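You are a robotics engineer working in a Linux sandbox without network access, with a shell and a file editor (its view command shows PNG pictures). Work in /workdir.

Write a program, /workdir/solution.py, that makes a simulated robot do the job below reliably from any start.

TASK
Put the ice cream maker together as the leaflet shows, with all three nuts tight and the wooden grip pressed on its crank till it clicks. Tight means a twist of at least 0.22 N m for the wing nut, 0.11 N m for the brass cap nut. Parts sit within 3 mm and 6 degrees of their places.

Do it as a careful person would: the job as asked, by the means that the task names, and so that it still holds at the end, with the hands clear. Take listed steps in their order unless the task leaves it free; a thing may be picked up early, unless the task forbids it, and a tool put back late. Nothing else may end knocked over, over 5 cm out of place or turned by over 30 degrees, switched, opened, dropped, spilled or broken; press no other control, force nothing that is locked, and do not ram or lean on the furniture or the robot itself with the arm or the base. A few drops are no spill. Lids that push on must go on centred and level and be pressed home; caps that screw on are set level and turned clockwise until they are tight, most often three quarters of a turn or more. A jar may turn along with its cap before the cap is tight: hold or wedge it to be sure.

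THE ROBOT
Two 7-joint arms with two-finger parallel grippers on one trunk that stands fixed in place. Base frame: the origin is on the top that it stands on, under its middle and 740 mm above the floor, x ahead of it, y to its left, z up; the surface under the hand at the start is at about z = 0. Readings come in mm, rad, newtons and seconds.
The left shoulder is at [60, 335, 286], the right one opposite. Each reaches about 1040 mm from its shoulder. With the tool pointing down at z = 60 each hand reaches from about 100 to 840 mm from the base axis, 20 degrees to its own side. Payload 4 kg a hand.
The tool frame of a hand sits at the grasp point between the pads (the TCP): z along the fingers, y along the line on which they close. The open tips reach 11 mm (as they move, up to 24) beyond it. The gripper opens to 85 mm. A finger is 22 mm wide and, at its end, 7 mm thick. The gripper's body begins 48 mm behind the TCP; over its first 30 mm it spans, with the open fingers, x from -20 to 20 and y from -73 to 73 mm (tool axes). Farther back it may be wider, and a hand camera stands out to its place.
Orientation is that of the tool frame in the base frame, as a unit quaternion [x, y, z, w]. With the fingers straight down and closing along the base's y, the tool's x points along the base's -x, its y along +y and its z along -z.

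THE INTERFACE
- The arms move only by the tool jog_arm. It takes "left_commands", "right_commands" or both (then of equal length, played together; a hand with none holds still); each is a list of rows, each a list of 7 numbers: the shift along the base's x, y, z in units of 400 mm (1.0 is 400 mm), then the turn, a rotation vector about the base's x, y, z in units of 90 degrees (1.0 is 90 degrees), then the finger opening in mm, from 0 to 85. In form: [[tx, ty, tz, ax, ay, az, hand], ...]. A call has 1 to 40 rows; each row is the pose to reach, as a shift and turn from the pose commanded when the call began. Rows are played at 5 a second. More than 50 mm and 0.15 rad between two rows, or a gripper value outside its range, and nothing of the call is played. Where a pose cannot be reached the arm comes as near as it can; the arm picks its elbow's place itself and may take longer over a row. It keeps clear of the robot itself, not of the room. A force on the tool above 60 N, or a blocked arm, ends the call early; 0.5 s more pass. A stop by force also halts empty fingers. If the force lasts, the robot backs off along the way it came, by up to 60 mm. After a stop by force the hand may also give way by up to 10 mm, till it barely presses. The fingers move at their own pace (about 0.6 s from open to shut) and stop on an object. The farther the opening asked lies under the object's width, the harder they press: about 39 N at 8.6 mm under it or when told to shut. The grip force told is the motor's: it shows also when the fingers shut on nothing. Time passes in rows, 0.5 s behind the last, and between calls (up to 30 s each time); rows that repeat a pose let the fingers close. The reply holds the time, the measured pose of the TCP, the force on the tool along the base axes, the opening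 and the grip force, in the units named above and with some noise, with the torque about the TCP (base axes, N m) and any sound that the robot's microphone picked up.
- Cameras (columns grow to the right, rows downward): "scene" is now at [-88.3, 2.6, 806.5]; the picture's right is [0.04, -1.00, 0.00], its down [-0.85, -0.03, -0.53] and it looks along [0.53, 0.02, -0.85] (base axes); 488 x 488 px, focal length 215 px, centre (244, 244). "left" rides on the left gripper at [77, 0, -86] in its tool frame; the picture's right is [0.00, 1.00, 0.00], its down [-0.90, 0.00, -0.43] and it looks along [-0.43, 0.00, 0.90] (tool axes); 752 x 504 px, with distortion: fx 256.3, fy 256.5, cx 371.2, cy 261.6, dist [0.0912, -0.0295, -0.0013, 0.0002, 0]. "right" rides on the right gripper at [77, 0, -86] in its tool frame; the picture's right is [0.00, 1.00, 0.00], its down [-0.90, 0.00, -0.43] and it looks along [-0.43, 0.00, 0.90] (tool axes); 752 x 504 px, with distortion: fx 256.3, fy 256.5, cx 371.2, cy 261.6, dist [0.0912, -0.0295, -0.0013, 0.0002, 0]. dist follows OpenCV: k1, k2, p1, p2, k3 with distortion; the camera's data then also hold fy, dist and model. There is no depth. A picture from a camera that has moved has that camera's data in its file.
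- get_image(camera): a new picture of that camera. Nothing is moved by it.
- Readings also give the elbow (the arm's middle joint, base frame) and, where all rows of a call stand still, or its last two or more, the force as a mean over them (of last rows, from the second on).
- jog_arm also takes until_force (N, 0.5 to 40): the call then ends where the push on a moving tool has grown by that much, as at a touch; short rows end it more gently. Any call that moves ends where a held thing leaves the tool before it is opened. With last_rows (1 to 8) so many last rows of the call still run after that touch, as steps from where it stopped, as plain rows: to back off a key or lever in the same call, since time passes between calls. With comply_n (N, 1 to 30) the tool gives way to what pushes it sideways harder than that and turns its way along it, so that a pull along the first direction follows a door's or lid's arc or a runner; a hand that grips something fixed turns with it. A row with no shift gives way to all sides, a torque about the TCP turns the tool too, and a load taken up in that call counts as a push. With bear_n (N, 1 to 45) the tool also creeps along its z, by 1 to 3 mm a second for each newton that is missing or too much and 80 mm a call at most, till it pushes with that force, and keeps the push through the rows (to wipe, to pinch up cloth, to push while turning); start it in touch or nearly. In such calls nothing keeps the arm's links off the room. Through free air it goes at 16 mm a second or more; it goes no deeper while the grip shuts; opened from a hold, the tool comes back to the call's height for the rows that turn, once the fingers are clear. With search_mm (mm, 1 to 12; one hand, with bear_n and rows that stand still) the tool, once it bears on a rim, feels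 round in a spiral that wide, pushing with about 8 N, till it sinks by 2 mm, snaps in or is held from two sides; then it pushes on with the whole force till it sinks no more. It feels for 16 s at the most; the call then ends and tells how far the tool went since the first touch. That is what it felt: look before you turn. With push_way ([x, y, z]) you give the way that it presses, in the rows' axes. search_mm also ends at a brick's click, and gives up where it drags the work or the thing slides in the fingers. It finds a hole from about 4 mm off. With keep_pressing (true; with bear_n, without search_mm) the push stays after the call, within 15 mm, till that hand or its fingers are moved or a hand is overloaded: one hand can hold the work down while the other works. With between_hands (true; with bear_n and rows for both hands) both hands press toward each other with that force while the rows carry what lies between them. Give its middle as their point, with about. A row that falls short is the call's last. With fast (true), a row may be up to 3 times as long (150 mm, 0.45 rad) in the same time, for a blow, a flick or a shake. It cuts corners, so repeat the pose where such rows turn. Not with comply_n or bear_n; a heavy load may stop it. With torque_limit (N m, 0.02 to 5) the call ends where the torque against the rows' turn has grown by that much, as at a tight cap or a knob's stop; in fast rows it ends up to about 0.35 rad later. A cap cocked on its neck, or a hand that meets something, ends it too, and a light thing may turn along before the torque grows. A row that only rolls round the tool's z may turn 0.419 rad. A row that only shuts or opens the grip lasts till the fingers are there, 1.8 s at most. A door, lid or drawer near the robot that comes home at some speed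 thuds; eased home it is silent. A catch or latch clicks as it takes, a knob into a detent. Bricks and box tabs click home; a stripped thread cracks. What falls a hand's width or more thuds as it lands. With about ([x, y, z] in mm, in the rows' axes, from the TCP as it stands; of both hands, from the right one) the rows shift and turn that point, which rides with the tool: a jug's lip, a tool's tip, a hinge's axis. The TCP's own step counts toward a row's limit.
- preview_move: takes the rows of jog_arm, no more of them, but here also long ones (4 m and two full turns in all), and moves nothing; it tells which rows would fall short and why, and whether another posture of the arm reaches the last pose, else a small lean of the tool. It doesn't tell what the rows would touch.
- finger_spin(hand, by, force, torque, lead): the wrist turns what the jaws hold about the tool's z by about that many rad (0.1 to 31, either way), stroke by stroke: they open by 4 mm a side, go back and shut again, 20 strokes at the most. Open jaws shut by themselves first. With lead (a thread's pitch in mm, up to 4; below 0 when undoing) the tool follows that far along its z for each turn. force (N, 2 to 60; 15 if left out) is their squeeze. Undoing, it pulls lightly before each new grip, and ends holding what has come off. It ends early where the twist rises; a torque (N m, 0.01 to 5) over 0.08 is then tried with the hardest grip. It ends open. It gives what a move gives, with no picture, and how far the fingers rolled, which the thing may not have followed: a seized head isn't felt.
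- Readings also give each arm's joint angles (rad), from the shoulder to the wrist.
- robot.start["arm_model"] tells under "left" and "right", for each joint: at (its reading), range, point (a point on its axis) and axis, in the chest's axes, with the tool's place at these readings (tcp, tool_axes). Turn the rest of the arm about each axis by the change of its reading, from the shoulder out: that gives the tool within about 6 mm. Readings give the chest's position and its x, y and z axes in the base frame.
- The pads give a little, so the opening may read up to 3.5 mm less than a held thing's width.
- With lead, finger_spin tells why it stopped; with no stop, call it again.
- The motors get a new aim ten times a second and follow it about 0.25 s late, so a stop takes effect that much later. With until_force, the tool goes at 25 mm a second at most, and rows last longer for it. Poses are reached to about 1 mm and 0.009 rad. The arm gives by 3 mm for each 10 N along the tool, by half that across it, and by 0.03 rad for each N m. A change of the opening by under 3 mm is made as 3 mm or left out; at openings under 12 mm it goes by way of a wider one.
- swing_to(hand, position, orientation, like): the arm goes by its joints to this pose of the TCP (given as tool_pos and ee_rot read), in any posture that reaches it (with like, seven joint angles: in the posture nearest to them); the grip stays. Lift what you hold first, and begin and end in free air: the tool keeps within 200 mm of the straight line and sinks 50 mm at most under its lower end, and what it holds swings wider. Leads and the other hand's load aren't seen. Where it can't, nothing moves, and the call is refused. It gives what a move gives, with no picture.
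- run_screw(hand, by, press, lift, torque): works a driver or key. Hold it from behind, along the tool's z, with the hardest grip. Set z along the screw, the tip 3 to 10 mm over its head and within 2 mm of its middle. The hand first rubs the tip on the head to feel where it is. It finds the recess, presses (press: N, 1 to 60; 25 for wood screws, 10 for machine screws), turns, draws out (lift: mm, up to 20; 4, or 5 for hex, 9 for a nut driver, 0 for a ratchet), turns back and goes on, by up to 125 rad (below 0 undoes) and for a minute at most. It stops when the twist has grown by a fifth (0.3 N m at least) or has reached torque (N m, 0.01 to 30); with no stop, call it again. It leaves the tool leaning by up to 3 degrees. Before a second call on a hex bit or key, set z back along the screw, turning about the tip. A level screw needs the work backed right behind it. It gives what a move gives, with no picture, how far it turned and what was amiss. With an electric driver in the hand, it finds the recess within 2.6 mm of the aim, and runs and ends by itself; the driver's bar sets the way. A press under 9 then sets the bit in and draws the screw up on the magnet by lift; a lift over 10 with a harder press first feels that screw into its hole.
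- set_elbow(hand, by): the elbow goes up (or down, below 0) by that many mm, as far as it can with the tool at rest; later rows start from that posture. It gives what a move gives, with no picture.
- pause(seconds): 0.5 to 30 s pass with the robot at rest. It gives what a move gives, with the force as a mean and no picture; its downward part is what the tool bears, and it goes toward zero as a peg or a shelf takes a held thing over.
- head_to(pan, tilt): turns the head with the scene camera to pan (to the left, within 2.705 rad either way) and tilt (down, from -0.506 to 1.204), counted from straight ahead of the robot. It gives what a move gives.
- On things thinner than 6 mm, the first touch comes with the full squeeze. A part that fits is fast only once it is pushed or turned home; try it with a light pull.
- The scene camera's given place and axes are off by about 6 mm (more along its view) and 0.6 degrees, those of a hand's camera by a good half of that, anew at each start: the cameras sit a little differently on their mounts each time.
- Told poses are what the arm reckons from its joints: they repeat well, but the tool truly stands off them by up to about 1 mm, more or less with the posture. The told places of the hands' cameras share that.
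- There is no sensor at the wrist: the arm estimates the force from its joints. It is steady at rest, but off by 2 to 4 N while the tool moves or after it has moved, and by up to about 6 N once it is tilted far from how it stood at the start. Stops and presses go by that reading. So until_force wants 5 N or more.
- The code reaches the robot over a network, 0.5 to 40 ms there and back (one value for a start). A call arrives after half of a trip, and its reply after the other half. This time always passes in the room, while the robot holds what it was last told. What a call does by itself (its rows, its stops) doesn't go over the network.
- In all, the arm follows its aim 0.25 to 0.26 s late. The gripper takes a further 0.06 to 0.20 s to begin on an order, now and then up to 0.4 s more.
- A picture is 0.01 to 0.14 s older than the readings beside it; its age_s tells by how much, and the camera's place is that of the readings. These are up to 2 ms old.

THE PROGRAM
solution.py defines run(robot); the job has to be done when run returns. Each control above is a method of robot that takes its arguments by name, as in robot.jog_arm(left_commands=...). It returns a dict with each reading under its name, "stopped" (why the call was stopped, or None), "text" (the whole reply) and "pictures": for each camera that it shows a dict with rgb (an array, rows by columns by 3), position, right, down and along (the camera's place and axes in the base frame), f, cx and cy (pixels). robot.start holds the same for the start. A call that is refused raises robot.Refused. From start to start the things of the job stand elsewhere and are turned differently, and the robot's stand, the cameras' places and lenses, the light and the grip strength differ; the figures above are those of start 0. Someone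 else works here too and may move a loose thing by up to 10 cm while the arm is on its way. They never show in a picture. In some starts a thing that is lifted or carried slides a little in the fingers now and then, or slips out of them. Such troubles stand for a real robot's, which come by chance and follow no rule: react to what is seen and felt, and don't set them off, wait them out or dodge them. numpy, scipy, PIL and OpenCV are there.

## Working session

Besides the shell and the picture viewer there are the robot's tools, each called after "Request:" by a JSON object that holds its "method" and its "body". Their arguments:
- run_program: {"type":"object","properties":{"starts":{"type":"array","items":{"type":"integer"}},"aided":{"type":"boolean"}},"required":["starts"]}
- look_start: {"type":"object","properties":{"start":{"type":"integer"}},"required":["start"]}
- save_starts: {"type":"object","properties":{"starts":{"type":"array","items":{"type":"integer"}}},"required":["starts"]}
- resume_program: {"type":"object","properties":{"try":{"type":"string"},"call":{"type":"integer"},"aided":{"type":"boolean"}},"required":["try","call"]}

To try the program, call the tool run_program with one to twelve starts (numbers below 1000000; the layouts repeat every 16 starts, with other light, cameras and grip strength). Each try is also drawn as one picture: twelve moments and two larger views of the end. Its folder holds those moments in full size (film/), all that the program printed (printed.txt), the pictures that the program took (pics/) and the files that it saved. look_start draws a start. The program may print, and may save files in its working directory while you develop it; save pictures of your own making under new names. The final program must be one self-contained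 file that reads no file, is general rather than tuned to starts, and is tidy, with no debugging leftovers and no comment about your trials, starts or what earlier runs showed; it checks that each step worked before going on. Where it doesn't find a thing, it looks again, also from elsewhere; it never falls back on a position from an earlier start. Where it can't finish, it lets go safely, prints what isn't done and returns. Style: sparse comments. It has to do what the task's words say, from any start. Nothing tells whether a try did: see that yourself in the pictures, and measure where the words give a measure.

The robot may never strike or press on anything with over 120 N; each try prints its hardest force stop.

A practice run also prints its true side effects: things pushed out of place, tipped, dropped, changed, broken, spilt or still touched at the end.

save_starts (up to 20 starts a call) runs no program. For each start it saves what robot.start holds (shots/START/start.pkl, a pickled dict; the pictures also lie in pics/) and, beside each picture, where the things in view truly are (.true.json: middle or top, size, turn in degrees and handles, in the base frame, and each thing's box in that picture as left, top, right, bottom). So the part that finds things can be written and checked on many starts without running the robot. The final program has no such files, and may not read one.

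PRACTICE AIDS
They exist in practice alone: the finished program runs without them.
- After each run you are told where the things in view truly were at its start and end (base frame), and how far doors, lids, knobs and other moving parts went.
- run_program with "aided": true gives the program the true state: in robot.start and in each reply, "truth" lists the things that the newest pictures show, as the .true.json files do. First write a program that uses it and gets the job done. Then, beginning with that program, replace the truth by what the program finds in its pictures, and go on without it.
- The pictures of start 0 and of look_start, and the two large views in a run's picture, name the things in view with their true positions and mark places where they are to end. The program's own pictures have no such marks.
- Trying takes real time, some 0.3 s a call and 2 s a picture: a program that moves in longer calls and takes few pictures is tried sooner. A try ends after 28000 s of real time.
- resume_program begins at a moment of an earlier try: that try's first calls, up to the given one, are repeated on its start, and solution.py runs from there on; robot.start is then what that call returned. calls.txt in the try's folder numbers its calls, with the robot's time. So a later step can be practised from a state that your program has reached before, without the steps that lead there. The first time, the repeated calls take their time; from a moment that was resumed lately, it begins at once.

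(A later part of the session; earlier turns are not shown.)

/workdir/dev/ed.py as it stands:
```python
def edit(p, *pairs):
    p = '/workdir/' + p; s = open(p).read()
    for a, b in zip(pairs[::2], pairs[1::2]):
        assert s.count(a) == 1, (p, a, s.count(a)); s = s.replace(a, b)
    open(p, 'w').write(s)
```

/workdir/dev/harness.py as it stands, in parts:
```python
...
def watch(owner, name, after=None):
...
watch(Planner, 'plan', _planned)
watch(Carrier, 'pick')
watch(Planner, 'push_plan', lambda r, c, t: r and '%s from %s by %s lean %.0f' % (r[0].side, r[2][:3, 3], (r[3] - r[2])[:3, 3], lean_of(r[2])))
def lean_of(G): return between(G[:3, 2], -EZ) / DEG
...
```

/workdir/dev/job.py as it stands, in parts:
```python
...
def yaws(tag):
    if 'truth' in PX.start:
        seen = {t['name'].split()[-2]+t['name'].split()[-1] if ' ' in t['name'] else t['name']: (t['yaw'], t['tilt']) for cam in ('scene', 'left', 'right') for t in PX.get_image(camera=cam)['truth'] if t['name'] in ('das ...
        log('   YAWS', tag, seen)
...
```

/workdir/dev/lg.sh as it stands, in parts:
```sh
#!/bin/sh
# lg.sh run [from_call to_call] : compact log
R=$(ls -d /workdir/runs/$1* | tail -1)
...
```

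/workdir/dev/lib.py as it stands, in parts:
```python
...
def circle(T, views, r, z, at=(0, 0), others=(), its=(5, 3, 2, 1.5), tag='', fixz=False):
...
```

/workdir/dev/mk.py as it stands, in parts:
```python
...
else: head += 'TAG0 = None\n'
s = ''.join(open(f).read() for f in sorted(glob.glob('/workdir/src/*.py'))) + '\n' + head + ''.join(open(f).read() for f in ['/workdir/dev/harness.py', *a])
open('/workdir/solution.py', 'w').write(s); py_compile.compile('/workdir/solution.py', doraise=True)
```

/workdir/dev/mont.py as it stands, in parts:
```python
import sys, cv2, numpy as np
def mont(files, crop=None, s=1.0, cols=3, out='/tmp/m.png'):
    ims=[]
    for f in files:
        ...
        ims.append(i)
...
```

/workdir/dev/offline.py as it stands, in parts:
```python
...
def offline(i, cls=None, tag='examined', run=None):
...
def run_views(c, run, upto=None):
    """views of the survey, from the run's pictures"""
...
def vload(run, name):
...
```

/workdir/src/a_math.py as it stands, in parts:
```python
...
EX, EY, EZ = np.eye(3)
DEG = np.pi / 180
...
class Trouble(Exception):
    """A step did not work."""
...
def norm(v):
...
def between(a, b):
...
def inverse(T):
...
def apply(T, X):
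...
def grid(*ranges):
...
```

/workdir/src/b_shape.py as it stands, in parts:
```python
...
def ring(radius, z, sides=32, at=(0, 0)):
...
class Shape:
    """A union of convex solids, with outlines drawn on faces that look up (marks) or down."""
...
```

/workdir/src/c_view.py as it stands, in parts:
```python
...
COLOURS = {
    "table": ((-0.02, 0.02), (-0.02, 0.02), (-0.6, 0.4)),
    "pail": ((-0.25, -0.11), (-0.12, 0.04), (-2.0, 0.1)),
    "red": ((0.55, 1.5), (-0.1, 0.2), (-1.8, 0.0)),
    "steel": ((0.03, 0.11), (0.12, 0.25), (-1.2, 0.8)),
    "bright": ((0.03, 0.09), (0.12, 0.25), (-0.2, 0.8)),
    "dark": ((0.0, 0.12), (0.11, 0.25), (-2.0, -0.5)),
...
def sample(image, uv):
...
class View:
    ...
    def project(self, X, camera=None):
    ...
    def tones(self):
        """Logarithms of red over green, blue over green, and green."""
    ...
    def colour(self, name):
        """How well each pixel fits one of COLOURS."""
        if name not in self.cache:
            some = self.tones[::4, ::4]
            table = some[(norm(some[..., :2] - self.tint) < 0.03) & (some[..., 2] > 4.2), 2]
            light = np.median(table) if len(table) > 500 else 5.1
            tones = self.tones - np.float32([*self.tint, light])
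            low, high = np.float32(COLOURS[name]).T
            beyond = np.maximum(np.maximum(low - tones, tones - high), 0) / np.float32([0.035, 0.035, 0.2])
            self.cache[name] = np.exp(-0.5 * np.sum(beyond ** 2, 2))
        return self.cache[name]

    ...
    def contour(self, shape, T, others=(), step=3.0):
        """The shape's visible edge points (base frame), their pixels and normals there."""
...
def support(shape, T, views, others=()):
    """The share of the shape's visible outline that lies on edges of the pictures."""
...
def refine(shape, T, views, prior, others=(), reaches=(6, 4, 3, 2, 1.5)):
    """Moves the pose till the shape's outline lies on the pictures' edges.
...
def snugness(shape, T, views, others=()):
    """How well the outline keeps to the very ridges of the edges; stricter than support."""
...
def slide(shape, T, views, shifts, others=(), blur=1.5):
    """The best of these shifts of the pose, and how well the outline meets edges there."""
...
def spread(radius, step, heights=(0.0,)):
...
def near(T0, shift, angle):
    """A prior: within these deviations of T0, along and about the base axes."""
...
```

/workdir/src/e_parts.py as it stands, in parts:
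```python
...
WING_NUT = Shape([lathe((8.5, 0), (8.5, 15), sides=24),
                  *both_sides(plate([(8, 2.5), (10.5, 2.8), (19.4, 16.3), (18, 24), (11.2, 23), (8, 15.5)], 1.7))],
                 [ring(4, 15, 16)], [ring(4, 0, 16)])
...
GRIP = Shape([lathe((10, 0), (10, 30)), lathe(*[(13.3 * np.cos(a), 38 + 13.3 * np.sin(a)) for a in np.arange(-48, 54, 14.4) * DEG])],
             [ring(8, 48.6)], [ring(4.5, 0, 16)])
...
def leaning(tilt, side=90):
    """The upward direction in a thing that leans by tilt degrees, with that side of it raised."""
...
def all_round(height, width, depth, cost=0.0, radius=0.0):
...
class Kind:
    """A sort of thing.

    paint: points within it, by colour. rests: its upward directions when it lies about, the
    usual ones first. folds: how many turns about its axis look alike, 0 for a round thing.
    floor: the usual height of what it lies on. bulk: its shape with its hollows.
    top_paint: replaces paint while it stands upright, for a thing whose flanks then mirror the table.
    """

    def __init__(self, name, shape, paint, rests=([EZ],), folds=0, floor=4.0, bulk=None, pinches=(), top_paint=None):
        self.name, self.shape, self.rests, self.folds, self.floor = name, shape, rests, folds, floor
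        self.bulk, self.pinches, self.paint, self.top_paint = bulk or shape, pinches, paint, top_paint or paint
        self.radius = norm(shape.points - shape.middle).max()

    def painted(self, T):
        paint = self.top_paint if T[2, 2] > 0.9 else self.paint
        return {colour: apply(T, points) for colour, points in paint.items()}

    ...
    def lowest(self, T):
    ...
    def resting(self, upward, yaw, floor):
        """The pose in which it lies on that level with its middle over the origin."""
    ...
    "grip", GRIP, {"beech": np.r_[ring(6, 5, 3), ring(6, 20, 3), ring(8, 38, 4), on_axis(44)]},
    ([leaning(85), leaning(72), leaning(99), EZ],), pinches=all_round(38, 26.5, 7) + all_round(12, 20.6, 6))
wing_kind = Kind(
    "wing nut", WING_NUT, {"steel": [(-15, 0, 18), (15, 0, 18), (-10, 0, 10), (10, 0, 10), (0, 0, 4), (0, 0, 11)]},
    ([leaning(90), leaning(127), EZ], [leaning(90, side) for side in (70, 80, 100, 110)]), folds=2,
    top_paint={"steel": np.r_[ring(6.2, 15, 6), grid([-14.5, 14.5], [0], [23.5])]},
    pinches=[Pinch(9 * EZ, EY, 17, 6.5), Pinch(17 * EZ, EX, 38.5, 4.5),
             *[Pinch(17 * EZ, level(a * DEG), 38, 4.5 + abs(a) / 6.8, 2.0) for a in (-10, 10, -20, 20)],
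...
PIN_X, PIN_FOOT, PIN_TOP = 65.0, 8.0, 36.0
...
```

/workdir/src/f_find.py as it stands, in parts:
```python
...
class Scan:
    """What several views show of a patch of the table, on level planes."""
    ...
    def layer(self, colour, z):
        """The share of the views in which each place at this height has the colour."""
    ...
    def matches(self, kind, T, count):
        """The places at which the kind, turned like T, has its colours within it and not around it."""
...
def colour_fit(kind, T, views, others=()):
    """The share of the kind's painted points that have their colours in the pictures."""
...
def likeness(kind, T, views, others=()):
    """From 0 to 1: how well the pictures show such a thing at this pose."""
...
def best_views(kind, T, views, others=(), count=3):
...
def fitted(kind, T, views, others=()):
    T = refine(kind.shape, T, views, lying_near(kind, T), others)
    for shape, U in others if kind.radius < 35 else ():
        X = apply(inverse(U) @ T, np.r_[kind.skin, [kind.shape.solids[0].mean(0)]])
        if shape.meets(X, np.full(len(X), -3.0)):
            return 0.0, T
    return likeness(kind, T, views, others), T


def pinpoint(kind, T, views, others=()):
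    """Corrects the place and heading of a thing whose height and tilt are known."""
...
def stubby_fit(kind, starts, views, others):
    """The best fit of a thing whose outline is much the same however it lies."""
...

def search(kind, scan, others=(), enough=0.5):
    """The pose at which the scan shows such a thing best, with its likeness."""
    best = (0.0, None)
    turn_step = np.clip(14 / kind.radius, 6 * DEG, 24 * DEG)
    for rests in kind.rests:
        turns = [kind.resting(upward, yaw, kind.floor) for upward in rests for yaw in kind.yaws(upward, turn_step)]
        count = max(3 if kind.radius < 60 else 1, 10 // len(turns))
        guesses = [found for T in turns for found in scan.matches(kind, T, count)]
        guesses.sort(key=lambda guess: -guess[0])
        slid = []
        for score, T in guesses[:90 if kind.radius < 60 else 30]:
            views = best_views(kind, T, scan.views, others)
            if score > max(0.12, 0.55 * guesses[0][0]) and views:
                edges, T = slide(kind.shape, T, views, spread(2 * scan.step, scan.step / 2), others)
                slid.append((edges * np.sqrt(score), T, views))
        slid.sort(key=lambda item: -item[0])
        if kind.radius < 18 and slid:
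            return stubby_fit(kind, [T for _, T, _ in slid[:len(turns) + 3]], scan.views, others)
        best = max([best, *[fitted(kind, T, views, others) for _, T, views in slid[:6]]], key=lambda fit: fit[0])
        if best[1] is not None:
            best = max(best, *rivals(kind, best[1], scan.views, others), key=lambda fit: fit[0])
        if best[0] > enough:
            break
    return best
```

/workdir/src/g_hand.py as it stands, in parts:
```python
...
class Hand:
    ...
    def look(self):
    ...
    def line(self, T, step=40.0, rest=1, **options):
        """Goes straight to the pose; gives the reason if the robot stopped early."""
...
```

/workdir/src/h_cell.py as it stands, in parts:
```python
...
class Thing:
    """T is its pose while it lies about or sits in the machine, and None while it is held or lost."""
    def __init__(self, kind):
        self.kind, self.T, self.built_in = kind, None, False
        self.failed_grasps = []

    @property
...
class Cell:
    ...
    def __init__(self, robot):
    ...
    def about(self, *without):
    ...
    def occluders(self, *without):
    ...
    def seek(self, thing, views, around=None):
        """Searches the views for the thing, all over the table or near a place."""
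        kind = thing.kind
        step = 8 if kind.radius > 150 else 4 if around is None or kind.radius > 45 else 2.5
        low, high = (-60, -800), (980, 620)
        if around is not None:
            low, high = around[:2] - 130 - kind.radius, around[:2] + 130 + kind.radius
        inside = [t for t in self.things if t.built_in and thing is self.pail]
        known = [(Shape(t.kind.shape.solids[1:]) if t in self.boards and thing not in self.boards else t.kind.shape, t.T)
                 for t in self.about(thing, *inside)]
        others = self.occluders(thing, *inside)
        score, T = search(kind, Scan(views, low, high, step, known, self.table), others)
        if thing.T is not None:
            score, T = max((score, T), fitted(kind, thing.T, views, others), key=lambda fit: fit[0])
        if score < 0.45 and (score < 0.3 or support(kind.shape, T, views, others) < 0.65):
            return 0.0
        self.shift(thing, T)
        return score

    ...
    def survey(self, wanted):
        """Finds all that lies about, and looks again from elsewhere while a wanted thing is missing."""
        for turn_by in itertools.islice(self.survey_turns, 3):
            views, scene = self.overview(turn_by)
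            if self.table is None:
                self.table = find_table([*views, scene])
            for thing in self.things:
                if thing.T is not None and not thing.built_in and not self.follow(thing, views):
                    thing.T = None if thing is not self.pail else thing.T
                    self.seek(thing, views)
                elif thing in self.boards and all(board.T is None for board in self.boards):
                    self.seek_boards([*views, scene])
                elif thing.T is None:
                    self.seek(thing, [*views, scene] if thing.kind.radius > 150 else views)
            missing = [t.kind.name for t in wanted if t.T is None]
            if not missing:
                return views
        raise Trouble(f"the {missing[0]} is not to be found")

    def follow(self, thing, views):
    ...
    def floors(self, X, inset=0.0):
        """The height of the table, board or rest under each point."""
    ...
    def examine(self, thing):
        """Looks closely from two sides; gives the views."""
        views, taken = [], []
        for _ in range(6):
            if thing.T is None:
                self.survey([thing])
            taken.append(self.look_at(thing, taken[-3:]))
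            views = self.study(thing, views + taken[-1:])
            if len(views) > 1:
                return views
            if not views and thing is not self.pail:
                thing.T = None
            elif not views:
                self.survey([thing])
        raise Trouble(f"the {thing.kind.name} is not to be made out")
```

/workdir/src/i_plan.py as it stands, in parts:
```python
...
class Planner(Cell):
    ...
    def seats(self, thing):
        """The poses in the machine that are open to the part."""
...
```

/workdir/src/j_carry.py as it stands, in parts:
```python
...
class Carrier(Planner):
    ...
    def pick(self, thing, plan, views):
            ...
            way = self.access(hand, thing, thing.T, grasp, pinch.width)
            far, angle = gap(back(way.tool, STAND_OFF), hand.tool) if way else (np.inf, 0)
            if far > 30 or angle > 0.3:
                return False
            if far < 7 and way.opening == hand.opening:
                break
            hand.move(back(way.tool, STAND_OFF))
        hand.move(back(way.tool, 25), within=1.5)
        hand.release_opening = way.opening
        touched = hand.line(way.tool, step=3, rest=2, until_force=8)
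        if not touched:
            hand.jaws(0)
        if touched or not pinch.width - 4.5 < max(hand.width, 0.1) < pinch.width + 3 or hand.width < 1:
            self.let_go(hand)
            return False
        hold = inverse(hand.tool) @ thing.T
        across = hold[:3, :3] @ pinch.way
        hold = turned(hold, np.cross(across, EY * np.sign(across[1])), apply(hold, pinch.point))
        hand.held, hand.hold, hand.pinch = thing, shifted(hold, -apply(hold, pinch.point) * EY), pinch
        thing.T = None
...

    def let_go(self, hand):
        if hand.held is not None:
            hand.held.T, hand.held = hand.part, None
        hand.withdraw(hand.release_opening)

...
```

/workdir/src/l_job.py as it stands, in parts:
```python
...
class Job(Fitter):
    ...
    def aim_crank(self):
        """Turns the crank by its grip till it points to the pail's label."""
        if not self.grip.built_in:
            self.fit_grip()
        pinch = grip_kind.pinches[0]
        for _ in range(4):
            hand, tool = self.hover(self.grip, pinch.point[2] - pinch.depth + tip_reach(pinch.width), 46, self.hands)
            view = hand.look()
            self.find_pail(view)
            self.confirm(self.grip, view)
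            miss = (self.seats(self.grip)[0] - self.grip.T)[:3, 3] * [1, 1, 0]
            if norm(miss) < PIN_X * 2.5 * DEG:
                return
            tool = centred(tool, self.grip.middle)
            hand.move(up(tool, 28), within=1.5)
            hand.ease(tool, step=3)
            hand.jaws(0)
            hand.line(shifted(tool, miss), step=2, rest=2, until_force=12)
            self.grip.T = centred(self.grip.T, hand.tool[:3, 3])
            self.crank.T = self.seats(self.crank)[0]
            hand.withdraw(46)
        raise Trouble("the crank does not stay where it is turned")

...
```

```bash
cd /workdir && cat dev/tsurvey.py; cat > /tmp/t5.py <<'E'
exec(open('/workdir/dev/offline.py').read())
run='/workdir/runs/057_start113'; c=offline(17,Job,'s0',run); views,scene=run_views(c,run)
g=c.grip; k=g.kind; F=g.T; g.T=None; others=c.occluders(g)
for h in c.hands: print(h.tint, np.round(np.exp(np.median(views[0].tones[...,2]))))
R=vload('057_start113','v1268')[1][0]
for name,T in (('false',F),('true',R)):
    vs=best_views(k,T,views,others); s,U=fitted(k,T,vs,others); print(name,'%.2f sup %.2f snug %.2f col %.2f'%(s,support(GRIP,U,vs,others),snugness(GRIP,U,vs,others),colour_fit(k,U,vs,others)),[round(norm(v.eye-U[:3,3])) for v in vs])
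known=[(Shape(t.kind.shape.solids[1:]) if t in c.boards else t.kind.shape,t.T) for t in c.about(g)]
scan=Scan(views,(-60,-800),(980,620),4,known,c.table)
L=scan.layer('beech',14); im=cv2.resize(np.uint8(L*255),None,fx=2,fy=2)
a=cv2.resize(views[4].rgb[...,::-1],(775,520)); cv2.imwrite('/tmp/m.png',np.hstack([np.dstack([im[::-1,::-1]]*3),a[:im.shape[0]]]))
turns=[k.resting(u,y,k.floor) for u in k.rests[0] for y in k.yaws(u,24*DEG)]
G=sorted([f for T in turns for f in scan.matches(k,T,3)],key=lambda g:-g[0])
print([(round(float(s),2),*apply(T,GRIP.middle)[:2].astype(int).tolist()) for s,T in G[:25]])
E
python3 /tmp/t5.py
```

```text
exec(open('/workdir/dev/offline.py').read())
for i in map(int, sys.argv[1:]):
    c = offline(i, Job, 'survey'); true = pickle.load(open('/workdir/dev/settled%d.pkl' % (i > 23), 'rb'))[i]
    views, scene = run_views(c, rundir(i))
    for t in c.things: t.T = None
    c.overview = lambda k: (views, scene); c.table = None; t0 = time.time(); out = []
    try: c.survey([])
    except Trouble as e: out.append(str(e))
    for t in c.things:
        if t.T is None: out.append(t.kind.name + ':NONE'); continue
        d, U = min(((norm(apply(U, t.kind.shape.middle) - t.middle), U) for u, U in zip(c.things, true) if u.kind is t.kind), key=lambda x: x[0])
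        s = likeness(t.kind, t.T, best_views(t.kind, t.T, views, c.occluders(t)), c.occluders(t))
        out.append('%s %.2f' % (t.kind.name[:4], s) + (' !!%.0f/%.0f' % (d, between(U[:3, 2], t.T[:3, 2]) / DEG) if d > 6 or between(U[:3, 2], t.T[:3, 2]) > 0.25 else ''))
    print(i, '%.0fs' % (time.time() - t0), ' '.join(out), flush=True)
[-0.02 -0.21] 152.0
[-0.06 -0.17] 152.0
false 0.63 sup 0.66 snug 0.30 col 0.91 [458, 460]
true 0.62 sup 0.74 snug 0.53 col 0.70 [475, 495, 584]
[(0.77, 88, 123), (0.76, 92, 127), (0.75, 88, 128), (0.75, 96, 132), (0.75, 88, 124), (0.74, 88, 127), (0.74, 84, 120), (0.74, 88, 132), (0.74, 92, 132), (0.73, 92, 128), (0.73, 92, 128), (0.72, 92, 128), (0.72, 88, 128), (0.72, 92, 116), (0.71, 92, 120), (0.71, 84, 124), (0.71, 88, 132), (0.71, 92, 124), (0.71, 88, 124), (0.71, 84, 132), (0.71, 88, 120), (0.71, 92, 128), (0.7, 88, 132), (0.7, 88, 120), (0.7, 84, 123)]
```

View /tmp/m.png

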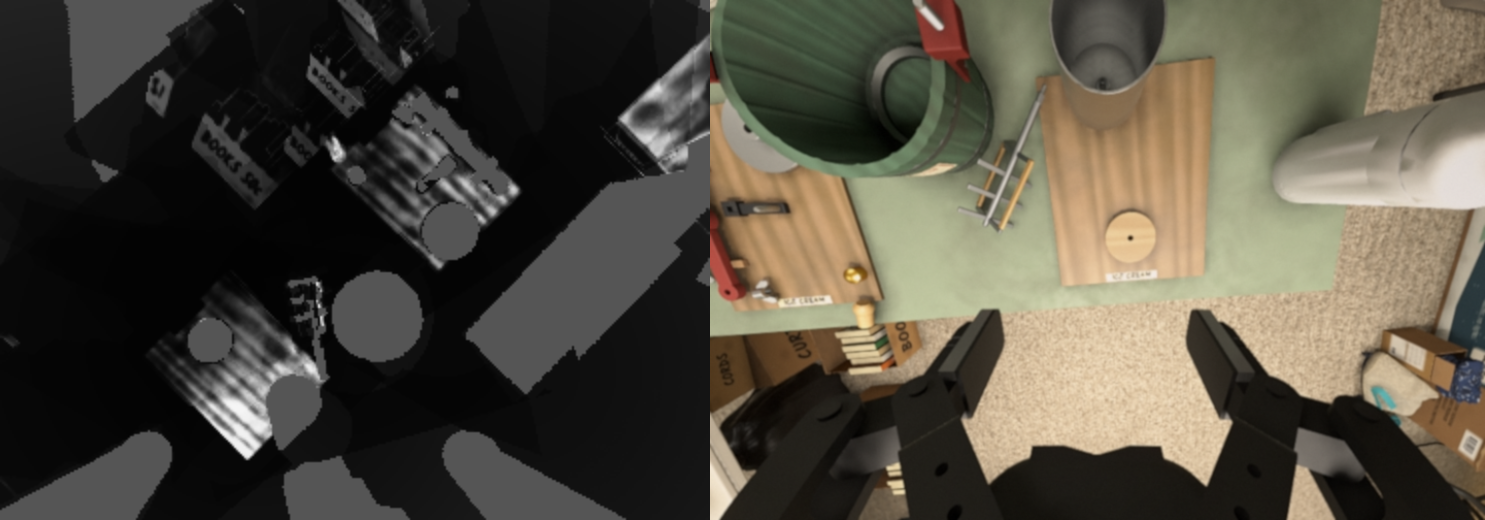

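```bash
cd /workdir && python3 - <<'E'
exec(open('dev/ed.py').read())
edit('src/e_parts.py', """    top_paint: replaces paint while it stands upright, for a thing whose flanks then mirror the table.
""", """    top_paint: replaces paint while it stands upright, for a thing whose flanks then mirror the table.
    snug: the snugness that is asked of a fit, for a thing whose colour says little.
""",
"""    def __init__(self, name, shape, paint, rests=([EZ],), folds=0, floor=4.0, bulk=None, pinches=(), top_paint=None):
        self.name, self.shape, self.rests, self.folds, self.floor = name, shape, rests, folds, floor
""", """    def __init__(self, name, shape, paint, rests=([EZ],), folds=0, floor=4.0, bulk=None, pinches=(),
                 top_paint=None, snug=0.0):
        self.name, self.shape, self.rests, self.folds, self.floor, self.snug = name, shape, rests, folds, floor, snug
""",
"""    ([leaning(85), leaning(72), leaning(99), EZ],), pinches=all_round(38, 26.5, 7) + all_round(12, 20.6, 6))""",
"""    ([leaning(85), leaning(72), leaning(99), EZ],), snug=0.45,
    pinches=all_round(38, 26.5, 7) + all_round(12, 20.6, 6))""")
edit('src/f_find.py', """    return likeness(kind, T, views, others), T

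""", """    trust = min(snugness(kind.shape, T, views, others) / kind.snug, 1) if kind.snug else 1
    return trust * likeness(kind, T, views, others), T

""",
"""def search(kind""", """def varied(kind, guesses, each, places):
    \"\"\"The first guesses, which hold a pose second; of a small thing, so many from each of several places.\"\"\"
    if kind.radius > 35:
        return guesses[:each]
    kept, middles = [], []
    for guess in guesses:
        middle = apply(guess[1], kind.shape.middle)
        if len(kept) < each * places and sum(norm(middle - other) < 30 for other in middles) < each:
            kept.append(guess)
            middles.append(middle)
    return kept


def search(kind""",
"for score, T in guesses[:90 if kind.radius < 60 else 30]:", "for score, T in varied(kind, guesses, 90 if 35 < kind.radius < 60 else 36, 3):",
"""        if kind.radius < 18 and slid:
            return stubby_fit(kind, [T for _, T, _ in slid[:len(turns) + 3]], scan.views, others)
        best = max([best, *[fitted(kind, T, views, others) for _, T, views in slid[:6]]], key=lambda fit: fit[0])
""", """        if kind.radius < 18 and slid:
            return stubby_fit(kind, [T for _, T, _ in slid[:len(turns) + 3]], scan.views, others)
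        fits = [fitted(kind, T, views, others) for _, T, views in varied(kind, slid, 6, 2)]
        best = max([best, *fits], key=lambda fit: fit[0])
""")
edit('src/h_cell.py', """        self.failed_grasps = []
""", """        self.failed_grasps, self.false_places = [], []
""",
"""        score, T = search(kind, Scan(views, low, high, step, known, self.table), others)
""", """        scan = Scan(views, low, high, step, known, self.table)
        for place in thing.false_places if around is None else ():
            scan.allowed &= (norm((scan.places - place)[:, :2]) > 35).reshape(scan.size)
        score, T = search(kind, scan, others)
""",
"""            missing = [t.kind.name for t in wanted if t.T is None]
            if not missing:
                return views
        raise Trouble(f"the {missing[0]} is not to be found")
""", """            missing = [t for t in wanted if t.T is None]
            if not missing:
                return views
            missing[0].false_places.clear()
        raise Trouble(f"the {missing[0].kind.name} is not to be found")
""",
"""            if not views and thing is not self.pail:
                thing.T = None
""", """            if not views and thing is not self.pail:
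                thing.false_places.append(thing.middle)
                thing.T = None
""")
E
X='find_pail|locate|SWING|TRUTH' W=170 sh dev/lg.sh 057_start123 262 720 | grep -v -E "finger_spin|uf7|until_force': 10|study pail" | head -70
```

```text
262 578s STATE s4 call 262
262 578s ===== 5 tightening wing nut 1
268 588s study wing nut -> [1] [489.8 17.7 8.5] z[-0.499 0.867 -0. ] yaw -150.1 like 0.82 
273 597s study wing nut -> [2] [489.3 17.4 8.6] z[-0.481 0.877 -0. ] yaw -151.3 like 0.75 0.68 
273 597s plan wing nut -> [5] right cost 5.8 lean 30/-0 pinch [ 0. 0. 17.] w38 at [ 3.5 0. 18.6] [ 710. -420. 0.] yaw 90.0 
281 613s jog_arm r uf8 [478.0, 37.8, 26.3] F [0.4, 0.8, 2.0] Mz 0.05 w 58.1 
285 617s check_hold -> . wing nut pinch at [ 3.8 0. 18.8] axis [ 0.868 -0.002 -0.497] w 38.8 sup 0.83 
285 617s pick wing nut -> True 
288 625s swing_to r {} [705.8, -252.2, 116.9] F [-0.3, 0.0, 2.0] Mz 0.18 w 0.0 stopped (right hand): the held thing left the tool; the commanded pose is now the measured 
288 625s !!!!! TROUBLE the right arm did not get there (stopped (right hand): the held thing left the tool; the commanded pose is now the measured one)
288 625s free -> None 
291 627s check_hold TROUBLE the wing nut slipped out of the fingers
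291 627s free TROUBLE the wing nut slipped out of the fingers
291 627s free -> None 
322 708s survey -> [7] (7.8s)
325 723s study wing nut -> [1] [ 707.6 -258.4 16.6] z[-0.884 -0.467 -0.005] yaw -62.2 like 0.84 
328 730s study wing nut -> [2] [ 707.6 -258. 16.5] z[-0.871 -0.491 -0. ] yaw -60.6 like 0.83 0.75 
328 730s plan wing nut -> [5] right cost 12.6 lean 5/-0 pinch [0. 5.5 7.5] w15 at [ 3.5 0. 22.2] [ 590. -162. 16.5] z[0. 1. 0.] yaw 180.0 
334 740s jog_arm r uf8 [697.6, -255.5, 43.5] F [0.3, -0.1, 1.1] Mz 0.06 w 35.3 
338 744s check_hold -> . wing nut pinch at [ 3.5 -0. 22.1] axis [-0. 1. -0.003] w 14.8 sup 0.83 
338 744s pick wing nut -> True 
343 759s check_hold -> . wing nut pinch at [ 3.6 -0. 22.1] axis [-0.001 1. -0.008] w 14.8 sup 0.84 
345 762s jog_arm r uf8 [597.2, -153.9, 53.4] F [0.3, -1.5, 1.2] Mz -0.08 w 14.8 
346 764s jog_arm r uf6 [598.2, -154.5, 43.4] F [-0.5, 0.3, 4.0] Mz -0.02 w 14.8 
352 773s study wing nut -> [1] [ 586.7 -162.1 16.6] z[ 0.002 1. -0. ] yaw 179.9 like 0.81 
357 786s study wing nut -> [2] [ 586.8 -162.1 16.5] z[ 0.003 1. -0. ] yaw 179.8 like 0.81 0.76 
357 786s plan wing nut -> [5] left cost 6.1 lean 45/-0 pinch [ 0. 0. 17.] w38 at [ 6.5 0. 18.6] [ 590. -150. 8.] yaw 15.0 
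364 818s jog_arm l uf8 [585.3, -136.6, 34.5] F [-0.2, -5.8, 1.0] Mz 0.3 w 58.5 
368 822s check_hold -> . wing nut pinch at [ 6.5 -0.1 19.1] axis [ 0.712 -0.007 -0.703] w 38.8 sup 0.78 
368 822s pick wing nut -> True 
368 822s REFUSED swing_to it found no way there; nothing moved
372 834s check_hold -> . wing nut pinch at [ 6.4 -0.1 19.1] axis [ 0.711 -0.008 -0.703] w 38.8 sup 0.89 
374 838s jog_arm l uf8 [585.2, -132.7, 43.3] F [-0.5, -3.4, -0.9] Mz 0.36 w 38.8 
375 840s jog_arm l uf6 [585.7, -132.7, 34.8] F [1.3, -5.0, 1.6] Mz 0.29 w 38.8 
383 852s study wing nut -> [1] [ 591.2 -150.7 8. ] yaw 15.6 like 0.84 
386 862s study wing nut -> [2] [ 590.5 -150.5 8. ] yaw 14.1 like 0.78 0.81 
386 862s plan wing nut -> [5] right cost 0.0 lean 0/-0 pinch [0. 0. 9.] w17 at [ 0. 0. 18.3] final 
393 892s jog_arm r uf8 [591.0, -149.2, 35.6] F [0.4, 0.0, 1.0] Mz 0.0 w 37.2 
397 896s check_hold -> . wing nut pinch at [ 0. -0. 18.4] axis [ 0.007 -0.006 -1. ] w 16.7 sup 0.77 
397 896s pick wing nut -> True 
402 908s check_hold -> . wing nut pinch at [-0. 0. 20.6] axis [ 0.008 -0.006 -1. ] w 16.3 sup 0.85 
402 908s pin_top -> . [ 393.4 -236.5 207. ] from [-0.2 0.2 0. ] eye [ -0.4 -0.9 141.8] 
406 916s feed -> [ 393.4 -236.5 200.6] yaw 150.9 held at [ 393.2 -236.2 201.2] z[ 0.001 -0.002 1. ] yaw 150.9 
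416 927s jog_arm r uf8 [393.2, -236.1, 228.1] F [-0.5, -0.7, 0.1] Mz 0.18 w 45.6 
469 1138s screw wing nut -> None 
474 1142s STATE s5 call 474
474 1142s ===== 6 tightening wing nut 2
480 1162s study wing nut -> () [332.8 197.9 17.8] z[-0.514 -0.574 -0.638] yaw -42.8 like 0.00 (3.4s)
551 1384s survey TROUBLE the wing nut is not to be found
551 1384s !!!!! TROUBLE the wing nut is not to be found
551 1384s free -> None 
551 1384s free -> None 
580 1484s survey -> [7] (6.1s)
583 1500s study wing nut -> () [334.3 197.6 19. ] z[-0.531 -0.541 -0.652] yaw -44.8 like 0.00 (3.3s)
607 1556s survey -> [7] (5.9s)
612 1569s study wing nut -> [1] [ 536.1 -147.7 15.9] z[-0.796 0.056 -0.602] yaw -94.0 like 0.40 
616 1579s study wing nut -> [2] [ 536.1 -147.8 15.9] z[-0.796 0.06 -0.602] yaw -94.3 like 0.39 0.46 (1.9s)
616 1579s plan wing nut -> None BLOCKED 
616 1579s push_plan wing nut -> [4] right from [ 556.1 -159.3 36. ] by [-42. 17.4 0. ] lean 0 
621 1593s jog_arm r uf8 [556.4, -159.2, 35.5] F [1.1, -0.5, 1.4] Mz 0.09 w 0.0 
629 1606s study wing nut -> [1] [ 507.9 -145.3 8.5] z[-0.518 0.856 0. ] yaw -148.8 like 0.51 
633 1612s study wing nut -> [2] [ 505.2 -134.8 15.8] z[-0.787 0.139 -0.601] yaw -100.0 like 0.43 0.48 
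633 1612s plan wing nut -> None BLOCKED 
633 1612s push_plan wing nut -> [4] right from [ 506.5 -159. 36. ] by [-44.5 107.6 0. ] lean 0 
639 1625s jog_arm r uf8 [506.9, -158.3, 36.2] F [0.2, -1.4, 0.0] Mz 0.16 w 0.0 
648 1642s study wing nut -> [1] [467.1 -38.1 8.5] z[-0.953 -0.304 0. ] yaw -72.3 like 0.72 
653 1650s study wing nut -> [2] [467.4 -38.3 8.5] z[-0.957 -0.289 0. ] yaw -73.2 like 0.70 0.82 
653 1650s plan wing nut -> [5] right cost 11.1 lean 0/-0 pinch [ 0. 0. 17.] w38 at [ 0. 0. 18.6] [ 718.5 -428.5 8.5] z[-0.707 0.707 0. ] yaw -135.0 
662 1664s jog_arm r uf8 [450.8, -42.3, 27.4] F [1.1, -1.0, -0.4] Mz 0.12 w 58.5 
666 1668s check_hold -> . wing nut pinch at [ 0.6 -0. 18.9] axis [-1. 0.004 0. ] w 38.8 sup 0.80 
```

```bash
cd /workdir/runs/057_start123; python3 ../../dev/mont.py - 0.55 5 v480_wing*.jpg v612_wing*.jpg v616_wing*.jpg v629_wing*.jpg v633_wing*.jpg; python3 - <<'E'
import pickle
for k in (0,4,5): print([None if t[0] is None else t[0][:3,3].round().tolist() for t in pickle.load(open('state_s%d.pkl'%k,'rb'))['things'][-2:]])
E
```

```text
[[490.0, 17.0, 21.0], [537.0, -150.0, 11.0]]
[[491.0, 17.0, 16.0], None]
[[393.0, -236.0, 193.0], [333.0, 198.0, 18.0]]
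```

View /tmp/m.png

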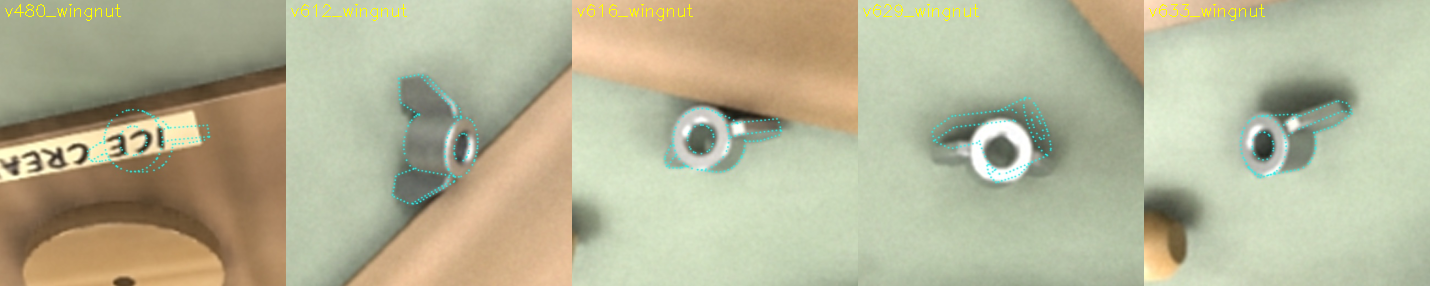

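```bash
cd /workdir && python3 - <<'E'
exec(open('dev/ed.py').read())
edit('src/e_parts.py', """    top_paint: replaces paint while it stands upright, for a thing whose flanks then mirror the table.
""", """    end_paints: replace paint while its top or its underside is up, for flanks that then mirror the table.
""", "top_paint=None, snug", "end_paints=None, snug",
"self.bulk, self.pinches, self.paint, self.top_paint = bulk or shape, pinches, paint, top_paint or paint", "self.bulk, self.pinches, self.paint, self.end_paints = bulk or shape, pinches, paint, end_paints or [paint] * 2",
"paint = self.top_paint if T[2, 2] > 0.9 else self.paint", "paint = self.paint if -0.4 < T[2, 2] < 0.9 else self.end_paints[int(T[2, 2] < 0)]",
"""    top_paint={"steel": np.r_[ring(6.2, 15, 6), grid([-14.5, 14.5], [0], [23.5])]},
""", """    end_paints=[{"steel": np.r_[ring(6.2, 15, 6), grid([-14.5, 14.5], [0], [23.5])]},
                {"steel": np.r_[ring(6.2, 0, 8), grid([-12, 12], [0], [5.5])]}],
""")
edit('src/h_cell.py', """                    thing.T = None if thing is not self.pail else thing.T
                    self.seek(thing, views)
""", """                    self.seek(thing, views)
""", """            score, T = max((score, T), fitted(kind, thing.T, views, others), key=lambda fit: fit[0])
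""", """            same = fitted(kind, thing.T, best_views(kind, thing.T, views, others), others)
            score, T = same if same[0] + 0.15 * (around is None) > score else (score, T)
""")
E
cat > /tmp/t6.py <<'E'
exec(open('/workdir/dev/offline.py').read())
for n in ('v612','v616','v633','v268','v273','v383'):
    v,Ts=vload('057_start123',n); T=pinpoint(wing_kind,Ts[0],[v]); print(n,'col %.2f sup %.2f snug %.2f'%(colour_fit(wing_kind,T,[v]),support(WING_NUT,T,[v]),snugness(WING_NUT,T,[v])))
for run,i in (('057_start123',27),('057_start113',17),('056_start107',27),('056_start103',23)):
    run='/workdir/runs/'+run; c=offline(i,Job,'s0',run); views,scene=run_views(c,run)
    for t in c.things[-4:]: t.T=None
    for t in c.things[-4:]+[Thing(wing_kind),Thing(grip_kind)]:
        t0=time.time(); s=c.seek(t,views)
        if t.T is None: print('  none',t.kind.name); continue
        o=c.occluders(t); vs=best_views(t.kind,t.T,views,o)
        print(run[-3:],t.kind.name,t.middle.round(),'tilt %.0f score %.2f col %.2f snug %.2f %.0fs'%(between(t.T[:3,2],EZ)/DEG,s,colour_fit(t.kind,t.T,vs,o),snugness(t.kind.shape,t.T,vs,o),time.time()-t0))
E
python3 /tmp/t6.py
```

```text
v612 col 0.27 sup 0.84 snug 0.37
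v616 col 0.73 sup 0.81 snug 0.49
v633 col 0.70 sup 0.77 snug 0.42
v268 col 0.92 sup 0.86 snug 0.63
v273 col 0.79 sup 0.75 snug 0.35
v383 col 0.94 sup 0.86 snug 0.70
123 cap nut [ 686. -139.   13.] tilt 3 score 0.66 col 0.57 snug 0.60 3s
123 grip [524. -57.  15.] tilt 83 score 0.75 col 0.73 snug 0.70 4s
123 wing nut [485.  26.  10.] tilt 89 score 0.70 col 0.88 snug 0.52 3s
123 wing nut [ 525. -149.   11.] tilt 91 score 0.44 col 0.42 snug 0.23 4s
  none wing nut
  none grip
113 cap nut [627. -95.  15.] tilt 2 score 0.67 col 0.59 snug 0.59 3s
113 grip [678. -52.  14.] tilt 77 score 0.58 col 0.61 snug 0.51 3s
113 wing nut [ 743. -188.   11.] tilt 94 score 0.72 col 0.89 snug 0.52 3s
113 wing nut [ 787. -285.    4.] tilt 97 score 0.70 col 0.87 snug 0.39 3s
113 wing nut [362. 220.   9.] tilt 89 score 0.53 col 0.66 snug 0.23 5s
  none grip
107 cap nut [ 686. -135.   12.] tilt 3 score 0.71 col 0.64 snug 0.70 3s
107 grip [523. -54.  15.] tilt 85 score 0.89 col 0.97 snug 0.76 4s
107 wing nut [483.  29.   9.] tilt 92 score 0.75 col 0.92 snug 0.49 3s
107 wing nut [ 528. -146.   11.] tilt 89 score 0.47 col 0.50 snug 0.28 5s
  none wing nut
  none grip
103 cap nut [ 720. -143.   16.] tilt 2 score 0.66 col 0.58 snug 0.61 4s
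103 grip [ 86. 201.  20.] tilt 74 score 0.47 col 0.82 snug 0.39 4s
103 wing nut [605.  81.   8.] tilt 89 score 0.61 col 0.51 snug 0.53 3s
103 wing nut [513.  96.   9.] tilt 92 score 0.58 col 0.49 snug 0.56 2s
  none wing nut
  none grip
```

```bash
cd /workdir && cat > /tmp/t7.py <<'E'
exec(open('/workdir/dev/offline.py').read())
ims=[]
def show(v,k,T):
    c=v.project(apply(T,k.shape.middle)); s=7; M=np.array([[s,0,130-s*c[0]],[0,s,130-s*c[1]]]); im=cv2.warpAffine(v.rgb[...,::-1],M,(260,260),flags=cv2.INTER_CUBIC)
    for u in v.contour(k.shape,T,step=1.2)[1]@M[:,:2].T+M[:,2]: cv2.circle(im,tuple((u*16).astype(int).tolist()),12,(255,255,0),-1,cv2.LINE_AA,4)
    ims.append(im)
for run,i,j,R in (('056_start103',23,-3,None),('057_start123',27,-1,vload('057_start123','v616')[1][0])):
    run='/workdir/runs/'+run; c=offline(i,Job,'s0',run); views,scene=run_views(c,run); t=c.things[j]; k=t.kind; print(t.middle.round(),[h.tint for h in c.hands])
    if R is None: R=pickle.load(open('/workdir/dev/settled0.pkl','rb'))[23][10]
    o=c.occluders(t); vs=best_views(k,R,views,o); R=slide(k.shape,R,vs,spread(6,1),o)[1]; s,T=fitted(k,R,vs,o)
    print('true %.2f'%s,[(round(colour_fit(k,T,[v],o),2),round(support(k.shape,T,[v],o),2),round(snugness(k.shape,T,[v],o),2)) for v in vs])
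    for v in vs: show(v,k,T); print(np.round(np.median(np.stack([sample(v.tones[...,a],v.project(next(iter(k.painted(T).values())))) for a in range(3)],1),0)-np.r_[v.tint,0],2).tolist(),end=' ')
cv2.imwrite('/tmp/m.png',np.hstack(ims))
E
python3 /tmp/t7.py
```

```text
[ 86. 201.  20.] [array([ 0.03, -0.21]), array([ 0.  , -0.19])]
true 0.55 [(0.19, 0.78, 0.7), (0.58, 0.76, 0.61), (0.34, 0.74, 0.56)]
[0.03, -0.15, 5.49] [0.15, -0.13, 5.2] [-0.02, -0.13, 5.54] [ 525. -149.   11.] [array([-0.04, -0.15]), array([-0.05, -0.13])]
true 0.30 [(0.2, 0.63, 0.3), (0.12, 0.7, 0.38), (0.16, 0.67, 0.35)]
[0.09, 0.05, 5.0] [0.13, 0.03, 4.93] [0.11, 0.04, 5.18] 
```

View /tmp/m.png

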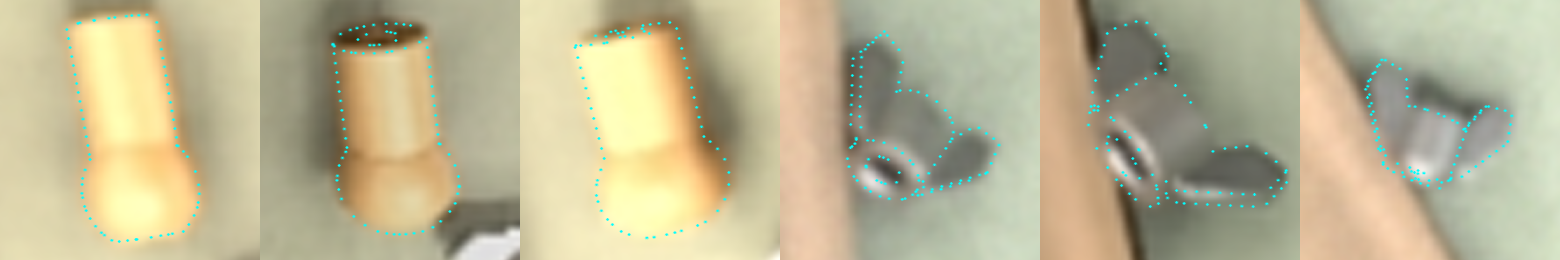

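```bash
cd /workdir && python3 - <<'E'
exec(open('dev/ed.py').read())
edit('src/e_parts.py', """                {"steel": np.r_[ring(6.2, 0, 8), grid([-12, 12], [0], [5.5])]}],
""", """                {"dull": wing_points}],
""", """    "wing nut", WING_NUT, {"steel": [(-15, 0, 18), (15, 0, 18), (-10, 0, 10), (10, 0, 10), (0, 0, 4), (0, 0, 11)]},
""", """    "wing nut", WING_NUT, {"steel": wing_points},
""", "wing_kind = Kind(", "wing_points = [(-15, 0, 18), (15, 0, 18), (-10, 0, 10), (10, 0, 10), (0, 0, 4), (0, 0, 11)]\nwing_kind = Kind(",
"""[23.5])]},
                {"dull\"""", """[23.5])]}, {"dull\"""")
edit('src/c_view.py', """    "bright":""", """    "dull": ((0.05, 0.13), (0.04, 0.2), (-1.2, 0.1)),
    "bright":""", """            low, high = np.float32(COLOURS[name]).T
""", """            low, high = np.float32(COLOURS[name]).T
            low = low - (self.rgb[..., :1] > 247) * np.float32([0.2, 0, 0])
""")
E
cat > /tmp/t8.py <<'E'
exec(open('/workdir/dev/offline.py').read())
for n in ('v612','v616','v633'):
    v,Ts=vload('057_start123',n); T=pinpoint(wing_kind,Ts[0],[v]); print(n,'col %.2f'%colour_fit(wing_kind,T,[v]), np.round(np.stack([sample(v.tones[...,a],v.project(apply(T,wing_points))) for a in range(3)],1)-np.r_[v.tint,0],2).tolist())
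E
python3 /tmp/t8.py; sed -i "s/^for n in ('v612'.*/for n in ():/" /tmp/t6.py; python3 /tmp/t6.py
```

```text
v612 col 0.86 [[0.05, 0.04, 4.86], [0.02, 0.07, 4.73], [0.04, 0.07, 4.74], [0.05, 0.06, 4.59], [0.11, 0.06, 5.16], [0.05, 0.06, 4.86]]
v616 col 0.71 [[0.04, 0.08, 5.26], [0.08, 0.01, 4.85], [0.07, 0.1, 5.35], [0.06, 0.08, 5.32], [-0.01, -0.01, 4.73], [0.04, 0.05, 4.9]]
v633 col 0.72 [[0.05, 0.1, 5.24], [0.01, 0.02, 5.08], [0.03, 0.05, 4.77], [0.04, 0.07, 5.07], [0.01, 0.02, 4.24], [0.05, 0.11, 5.4]]
123 cap nut [ 686. -139.   13.] tilt 3 score 0.66 col 0.58 snug 0.60 4s
123 grip [524. -56.  15.] tilt 92 score 0.80 col 0.80 snug 0.67 4s
123 wing nut [ 527. -149.   12.] tilt 126 score 0.77 col 0.94 snug 0.34 3s
123 wing nut [485.  26.  10.] tilt 89 score 0.70 col 0.88 snug 0.52 3s
123 wing nut [ 722. -606.   11.] tilt 130 score 0.57 col 0.93 snug 0.24 3s
  none grip
113 cap nut [627. -95.  15.] tilt 2 score 0.67 col 0.59 snug 0.59 4s
113 grip [678. -52.  14.] tilt 77 score 0.60 col 0.67 snug 0.51 4s
113 wing nut [ 745. -187.   14.] tilt 125 score 0.73 col 0.90 snug 0.40 3s
113 wing nut [ 787. -285.    4.] tilt 97 score 0.70 col 0.87 snug 0.39 3s
113 wing nut [362. 220.   9.] tilt 89 score 0.53 col 0.66 snug 0.23 5s
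  none grip
107 cap nut [ 686. -135.   12.] tilt 3 score 0.71 col 0.64 snug 0.70 4s
107 grip [523. -54.  15.] tilt 85 score 0.89 col 0.97 snug 0.76 4s
107 wing nut [483.  29.   9.] tilt 92 score 0.75 col 0.92 snug 0.49 3s
107 wing nut [ 527. -146.   10.] tilt 122 score 0.69 col 0.87 snug 0.35 3s
107 wing nut [ 723. -600.   14.] tilt 126 score 0.52 col 0.89 snug 0.24 3s
  none grip
103 cap nut [ 720. -143.   16.] tilt 2 score 0.67 col 0.59 snug 0.61 4s
103 grip [596.  20.  13.] tilt 84 score 0.74 col 0.68 snug 0.63 4s
103 wing nut [605.  81.   9.] tilt 89 score 0.81 col 0.91 snug 0.53 4s
103 wing nut [514.  95.   9.] tilt 92 score 0.77 col 0.89 snug 0.56 4s
103 wing nut [ 768. -495.   12.] tilt 126 score 0.54 col 0.96 snug 0.19 3s
103 grip [ 86. 201.  20.] tilt 74 score 0.47 col 0.82 snug 0.39 4s
```

```bash
cd /workdir && python3 - <<'E'
exec(open('dev/ed.py').read())
edit('src/e_parts.py', """for side in (70, 80, 100, 110)]), folds=2,""", """for side in (70, 80, 100, 110)]), folds=2, snug=0.35,""")
edit('src/j_carry.py', """        hand.release_opening = way.opening
        touched = hand.line(way.tool, step=3, rest=2, until_force=8)
        if not touched:
""", """        hand.release_opening = way.opening
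        touched = not self.close_in(hand, thing, view) or hand.line(thing.T @ grasp, step=3, rest=2, until_force=8)
        if not touched:
""", """    def let_go(self, hand):""", """    def close_in(self, hand, thing, before):
        \"\"\"A last look at a small thing, for far out the arm's own reckoning of height is a little off.\"\"\"
        kind, T, others = thing.kind, thing.T, self.occluders(thing)
        if kind.radius > 60:
            return True
        view = hand.look()
        free = refine(kind.shape, T, [before, view], near(T, np.array([5, 5, 2]), np.array([0.004, 0.004, 0.1])), others)
        thing.T = pinpoint(kind, free if free[2, 3] < T[2, 3] else T, [view], others)
        return support(kind.shape, thing.T, [view], others) > 0.7 * support(kind.shape, T, [before], others)

    def let_go(self, hand):""")
edit('src/l_job.py', """            miss = (self.seats(self.grip)[0] - self.grip.T)[:3, 3] * [1, 1, 0]
            if norm(miss) < PIN_X * 2.5 * DEG:
""", """            miss = self.pail.T[:3, 0] * -apply(inverse(self.pail.T), self.grip.middle)[0]
            if norm(miss) < PIN_X * 2.5 * DEG:
""")
edit('dev/harness.py', "watch(Carrier, 'pick')", "watch(Carrier, 'pick')\nwatch(Carrier, 'close_in', lambda r, c, h, t, v: 'low %.1f' % (t.kind.lowest(t.T) - c.floors(t.middle[None])[0]))")
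E
cat > /tmp/t9.py <<'E'
exec(open('/workdir/dev/offline.py').read())
(a,Ts),(b,_)=vload('058_start113','v380_a'),vload('058_start113','v385_b'); T=Ts[0]
print(refine(WING_NUT,T,[a,b],near(T,np.array([5,5,2]),np.array([0.004,0.004,0.1])))[:3,3],T[:3,3])
E
python3 /tmp/t9.py; grep -c "" /dev/null; sh dev/both.sh dev/tsurvey.py; grep -h "locate grip" runs/057_start114/log.txt | head -3; grep -h "find_pail" runs/057_start114/log.txt | tail -1
```

```text
[ 796.84 -286.53    5.61] [ 795.52 -286.22    8.54]
0
16 32s pail 0.86 leaf 0.88 can 0.93 lid 0.94 fram 0.94 boar 0.94 boar 0.92 cran 0.83 dash 0.75 cap  0.80 grip 0.86 wing 0.76 wing 0.73
17 28s pail 0.86 leaf 0.85 can 0.90 lid 0.92 fram 0.94 boar 0.91 boar 0.93 cran 0.81 dash 0.76 cap  0.68 grip 0.84 wing 0.78 wing 0.76
18 28s pail 0.88 leaf 0.85 can 0.89 lid 0.89 fram 0.93 boar 0.90 boar 0.90 cran 0.72 dash 0.71 cap  0.68 !!3/90 grip 0.60 !!2/161 wing 0.75 wing 0.76
19 28s pail 0.90 leaf 0.83 can 0.91 lid 0.94 fram 0.94 boar 0.94 boar 0.94 cran 0.82 dash 0.77 cap  0.76 grip 0.90 wing 0.77 wing 0.69
20 28s pail 0.83 leaf 0.86 can 0.91 lid 0.93 fram 0.93 boar 0.96 boar 0.90 cran 0.78 dash 0.75 cap  0.73 grip 0.87 wing 0.83 wing 0.78
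21 29s pail 0.87 leaf 0.89 can 0.94 lid 0.90 fram 0.93 boar 0.91 boar 0.94 cran 0.72 dash 0.74 cap  0.70 grip 0.73 wing 0.82 wing 0.76
22 30s pail 0.88 leaf 0.87 can 0.91 lid 0.91 fram 0.93 !!6/0 boar 0.88 boar 0.91 cran 0.73 dash 0.75 cap  0.80 grip 0.81 wing 0.78 wing 0.77
23 44s pail 0.87 leaf 0.87 can 0.91 lid 0.92 fram 0.95 boar 0.90 boar 0.92 cran 0.77 dash 0.71 cap  0.67 grip 0.88 wing 0.81 wing 0.80
24 31s pail 0.90 leaf 0.92 can 0.90 lid 0.92 fram 0.94 boar 0.94 boar 0.92 cran 0.73 dash 0.75 cap  0.71 grip 0.87 wing 0.75 wing 0.75
25 28s pail 0.89 leaf 0.88 can 0.93 lid 0.91 fram 0.93 boar 0.92 boar 0.87 cran 0.74 dash 0.73 cap  0.60 !!2/91 grip 0.69 wing 0.78 wing 0.75
26 29s pail 0.90 leaf 0.80 can 0.86 lid 0.93 fram 0.94 boar 0.95 boar 0.94 cran 0.81 dash 0.69 cap  0.74 grip 0.86 wing 0.80 wing 0.77
27 28s pail 0.90 leaf 0.81 can 0.85 lid 0.95 fram 0.93 boar 0.95 boar 0.91 cran 0.79 dash 0.74 cap  0.75 grip 0.90 wing 0.69 wing 0.66
28 29s pail 0.85 leaf 0.90 can 0.93 lid 0.93 fram 0.94 boar 0.90 boar 0.91 cran 0.81 dash 0.80 cap  0.72 grip 0.84 wing 0.82 wing 0.82
29 30s pail 0.84 leaf 0.88 can 0.91 lid 0.89 fram 0.94 boar 0.91 boar 0.90 cran 0.75 dash 0.73 cap  0.78 grip 0.83 wing 0.77 wing 0.68
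30 29s pail 0.89 leaf 0.86 can 0.94 lid 0.89 fram 0.94 boar 0.88 boar 0.91 cran 0.75 dash 0.83 cap  0.73 grip 0.82 wing 0.82 wing 0.79
31 30s pail 0.84 leaf 0.89 can 0.85 lid 0.91 fram 0.92 boar 0.96 boar 0.92 cran 0.80 dash 0.69 cap  0.73 grip 0.88 wing 0.84 wing 0.77
711 1939s locate grip -> True [435.6  -0.4 212. ] z[-0.  0.  1.] yaw 21.7 sup 0.88 like 0.85 
715 1943s locate grip -> True [435.4  -0.5 212. ] z[0. 0. 1.] yaw 21.7 sup 0.86 like 0.84 
723 1954s locate grip -> True [435.6   0.5 212. ] z[0. 0. 1.] yaw 21.7 sup 0.87 like 0.85 
796 2047s find_pail -> None [378.6 -36.    0. ] z[0. 0. 1.] yaw -52.9 
```

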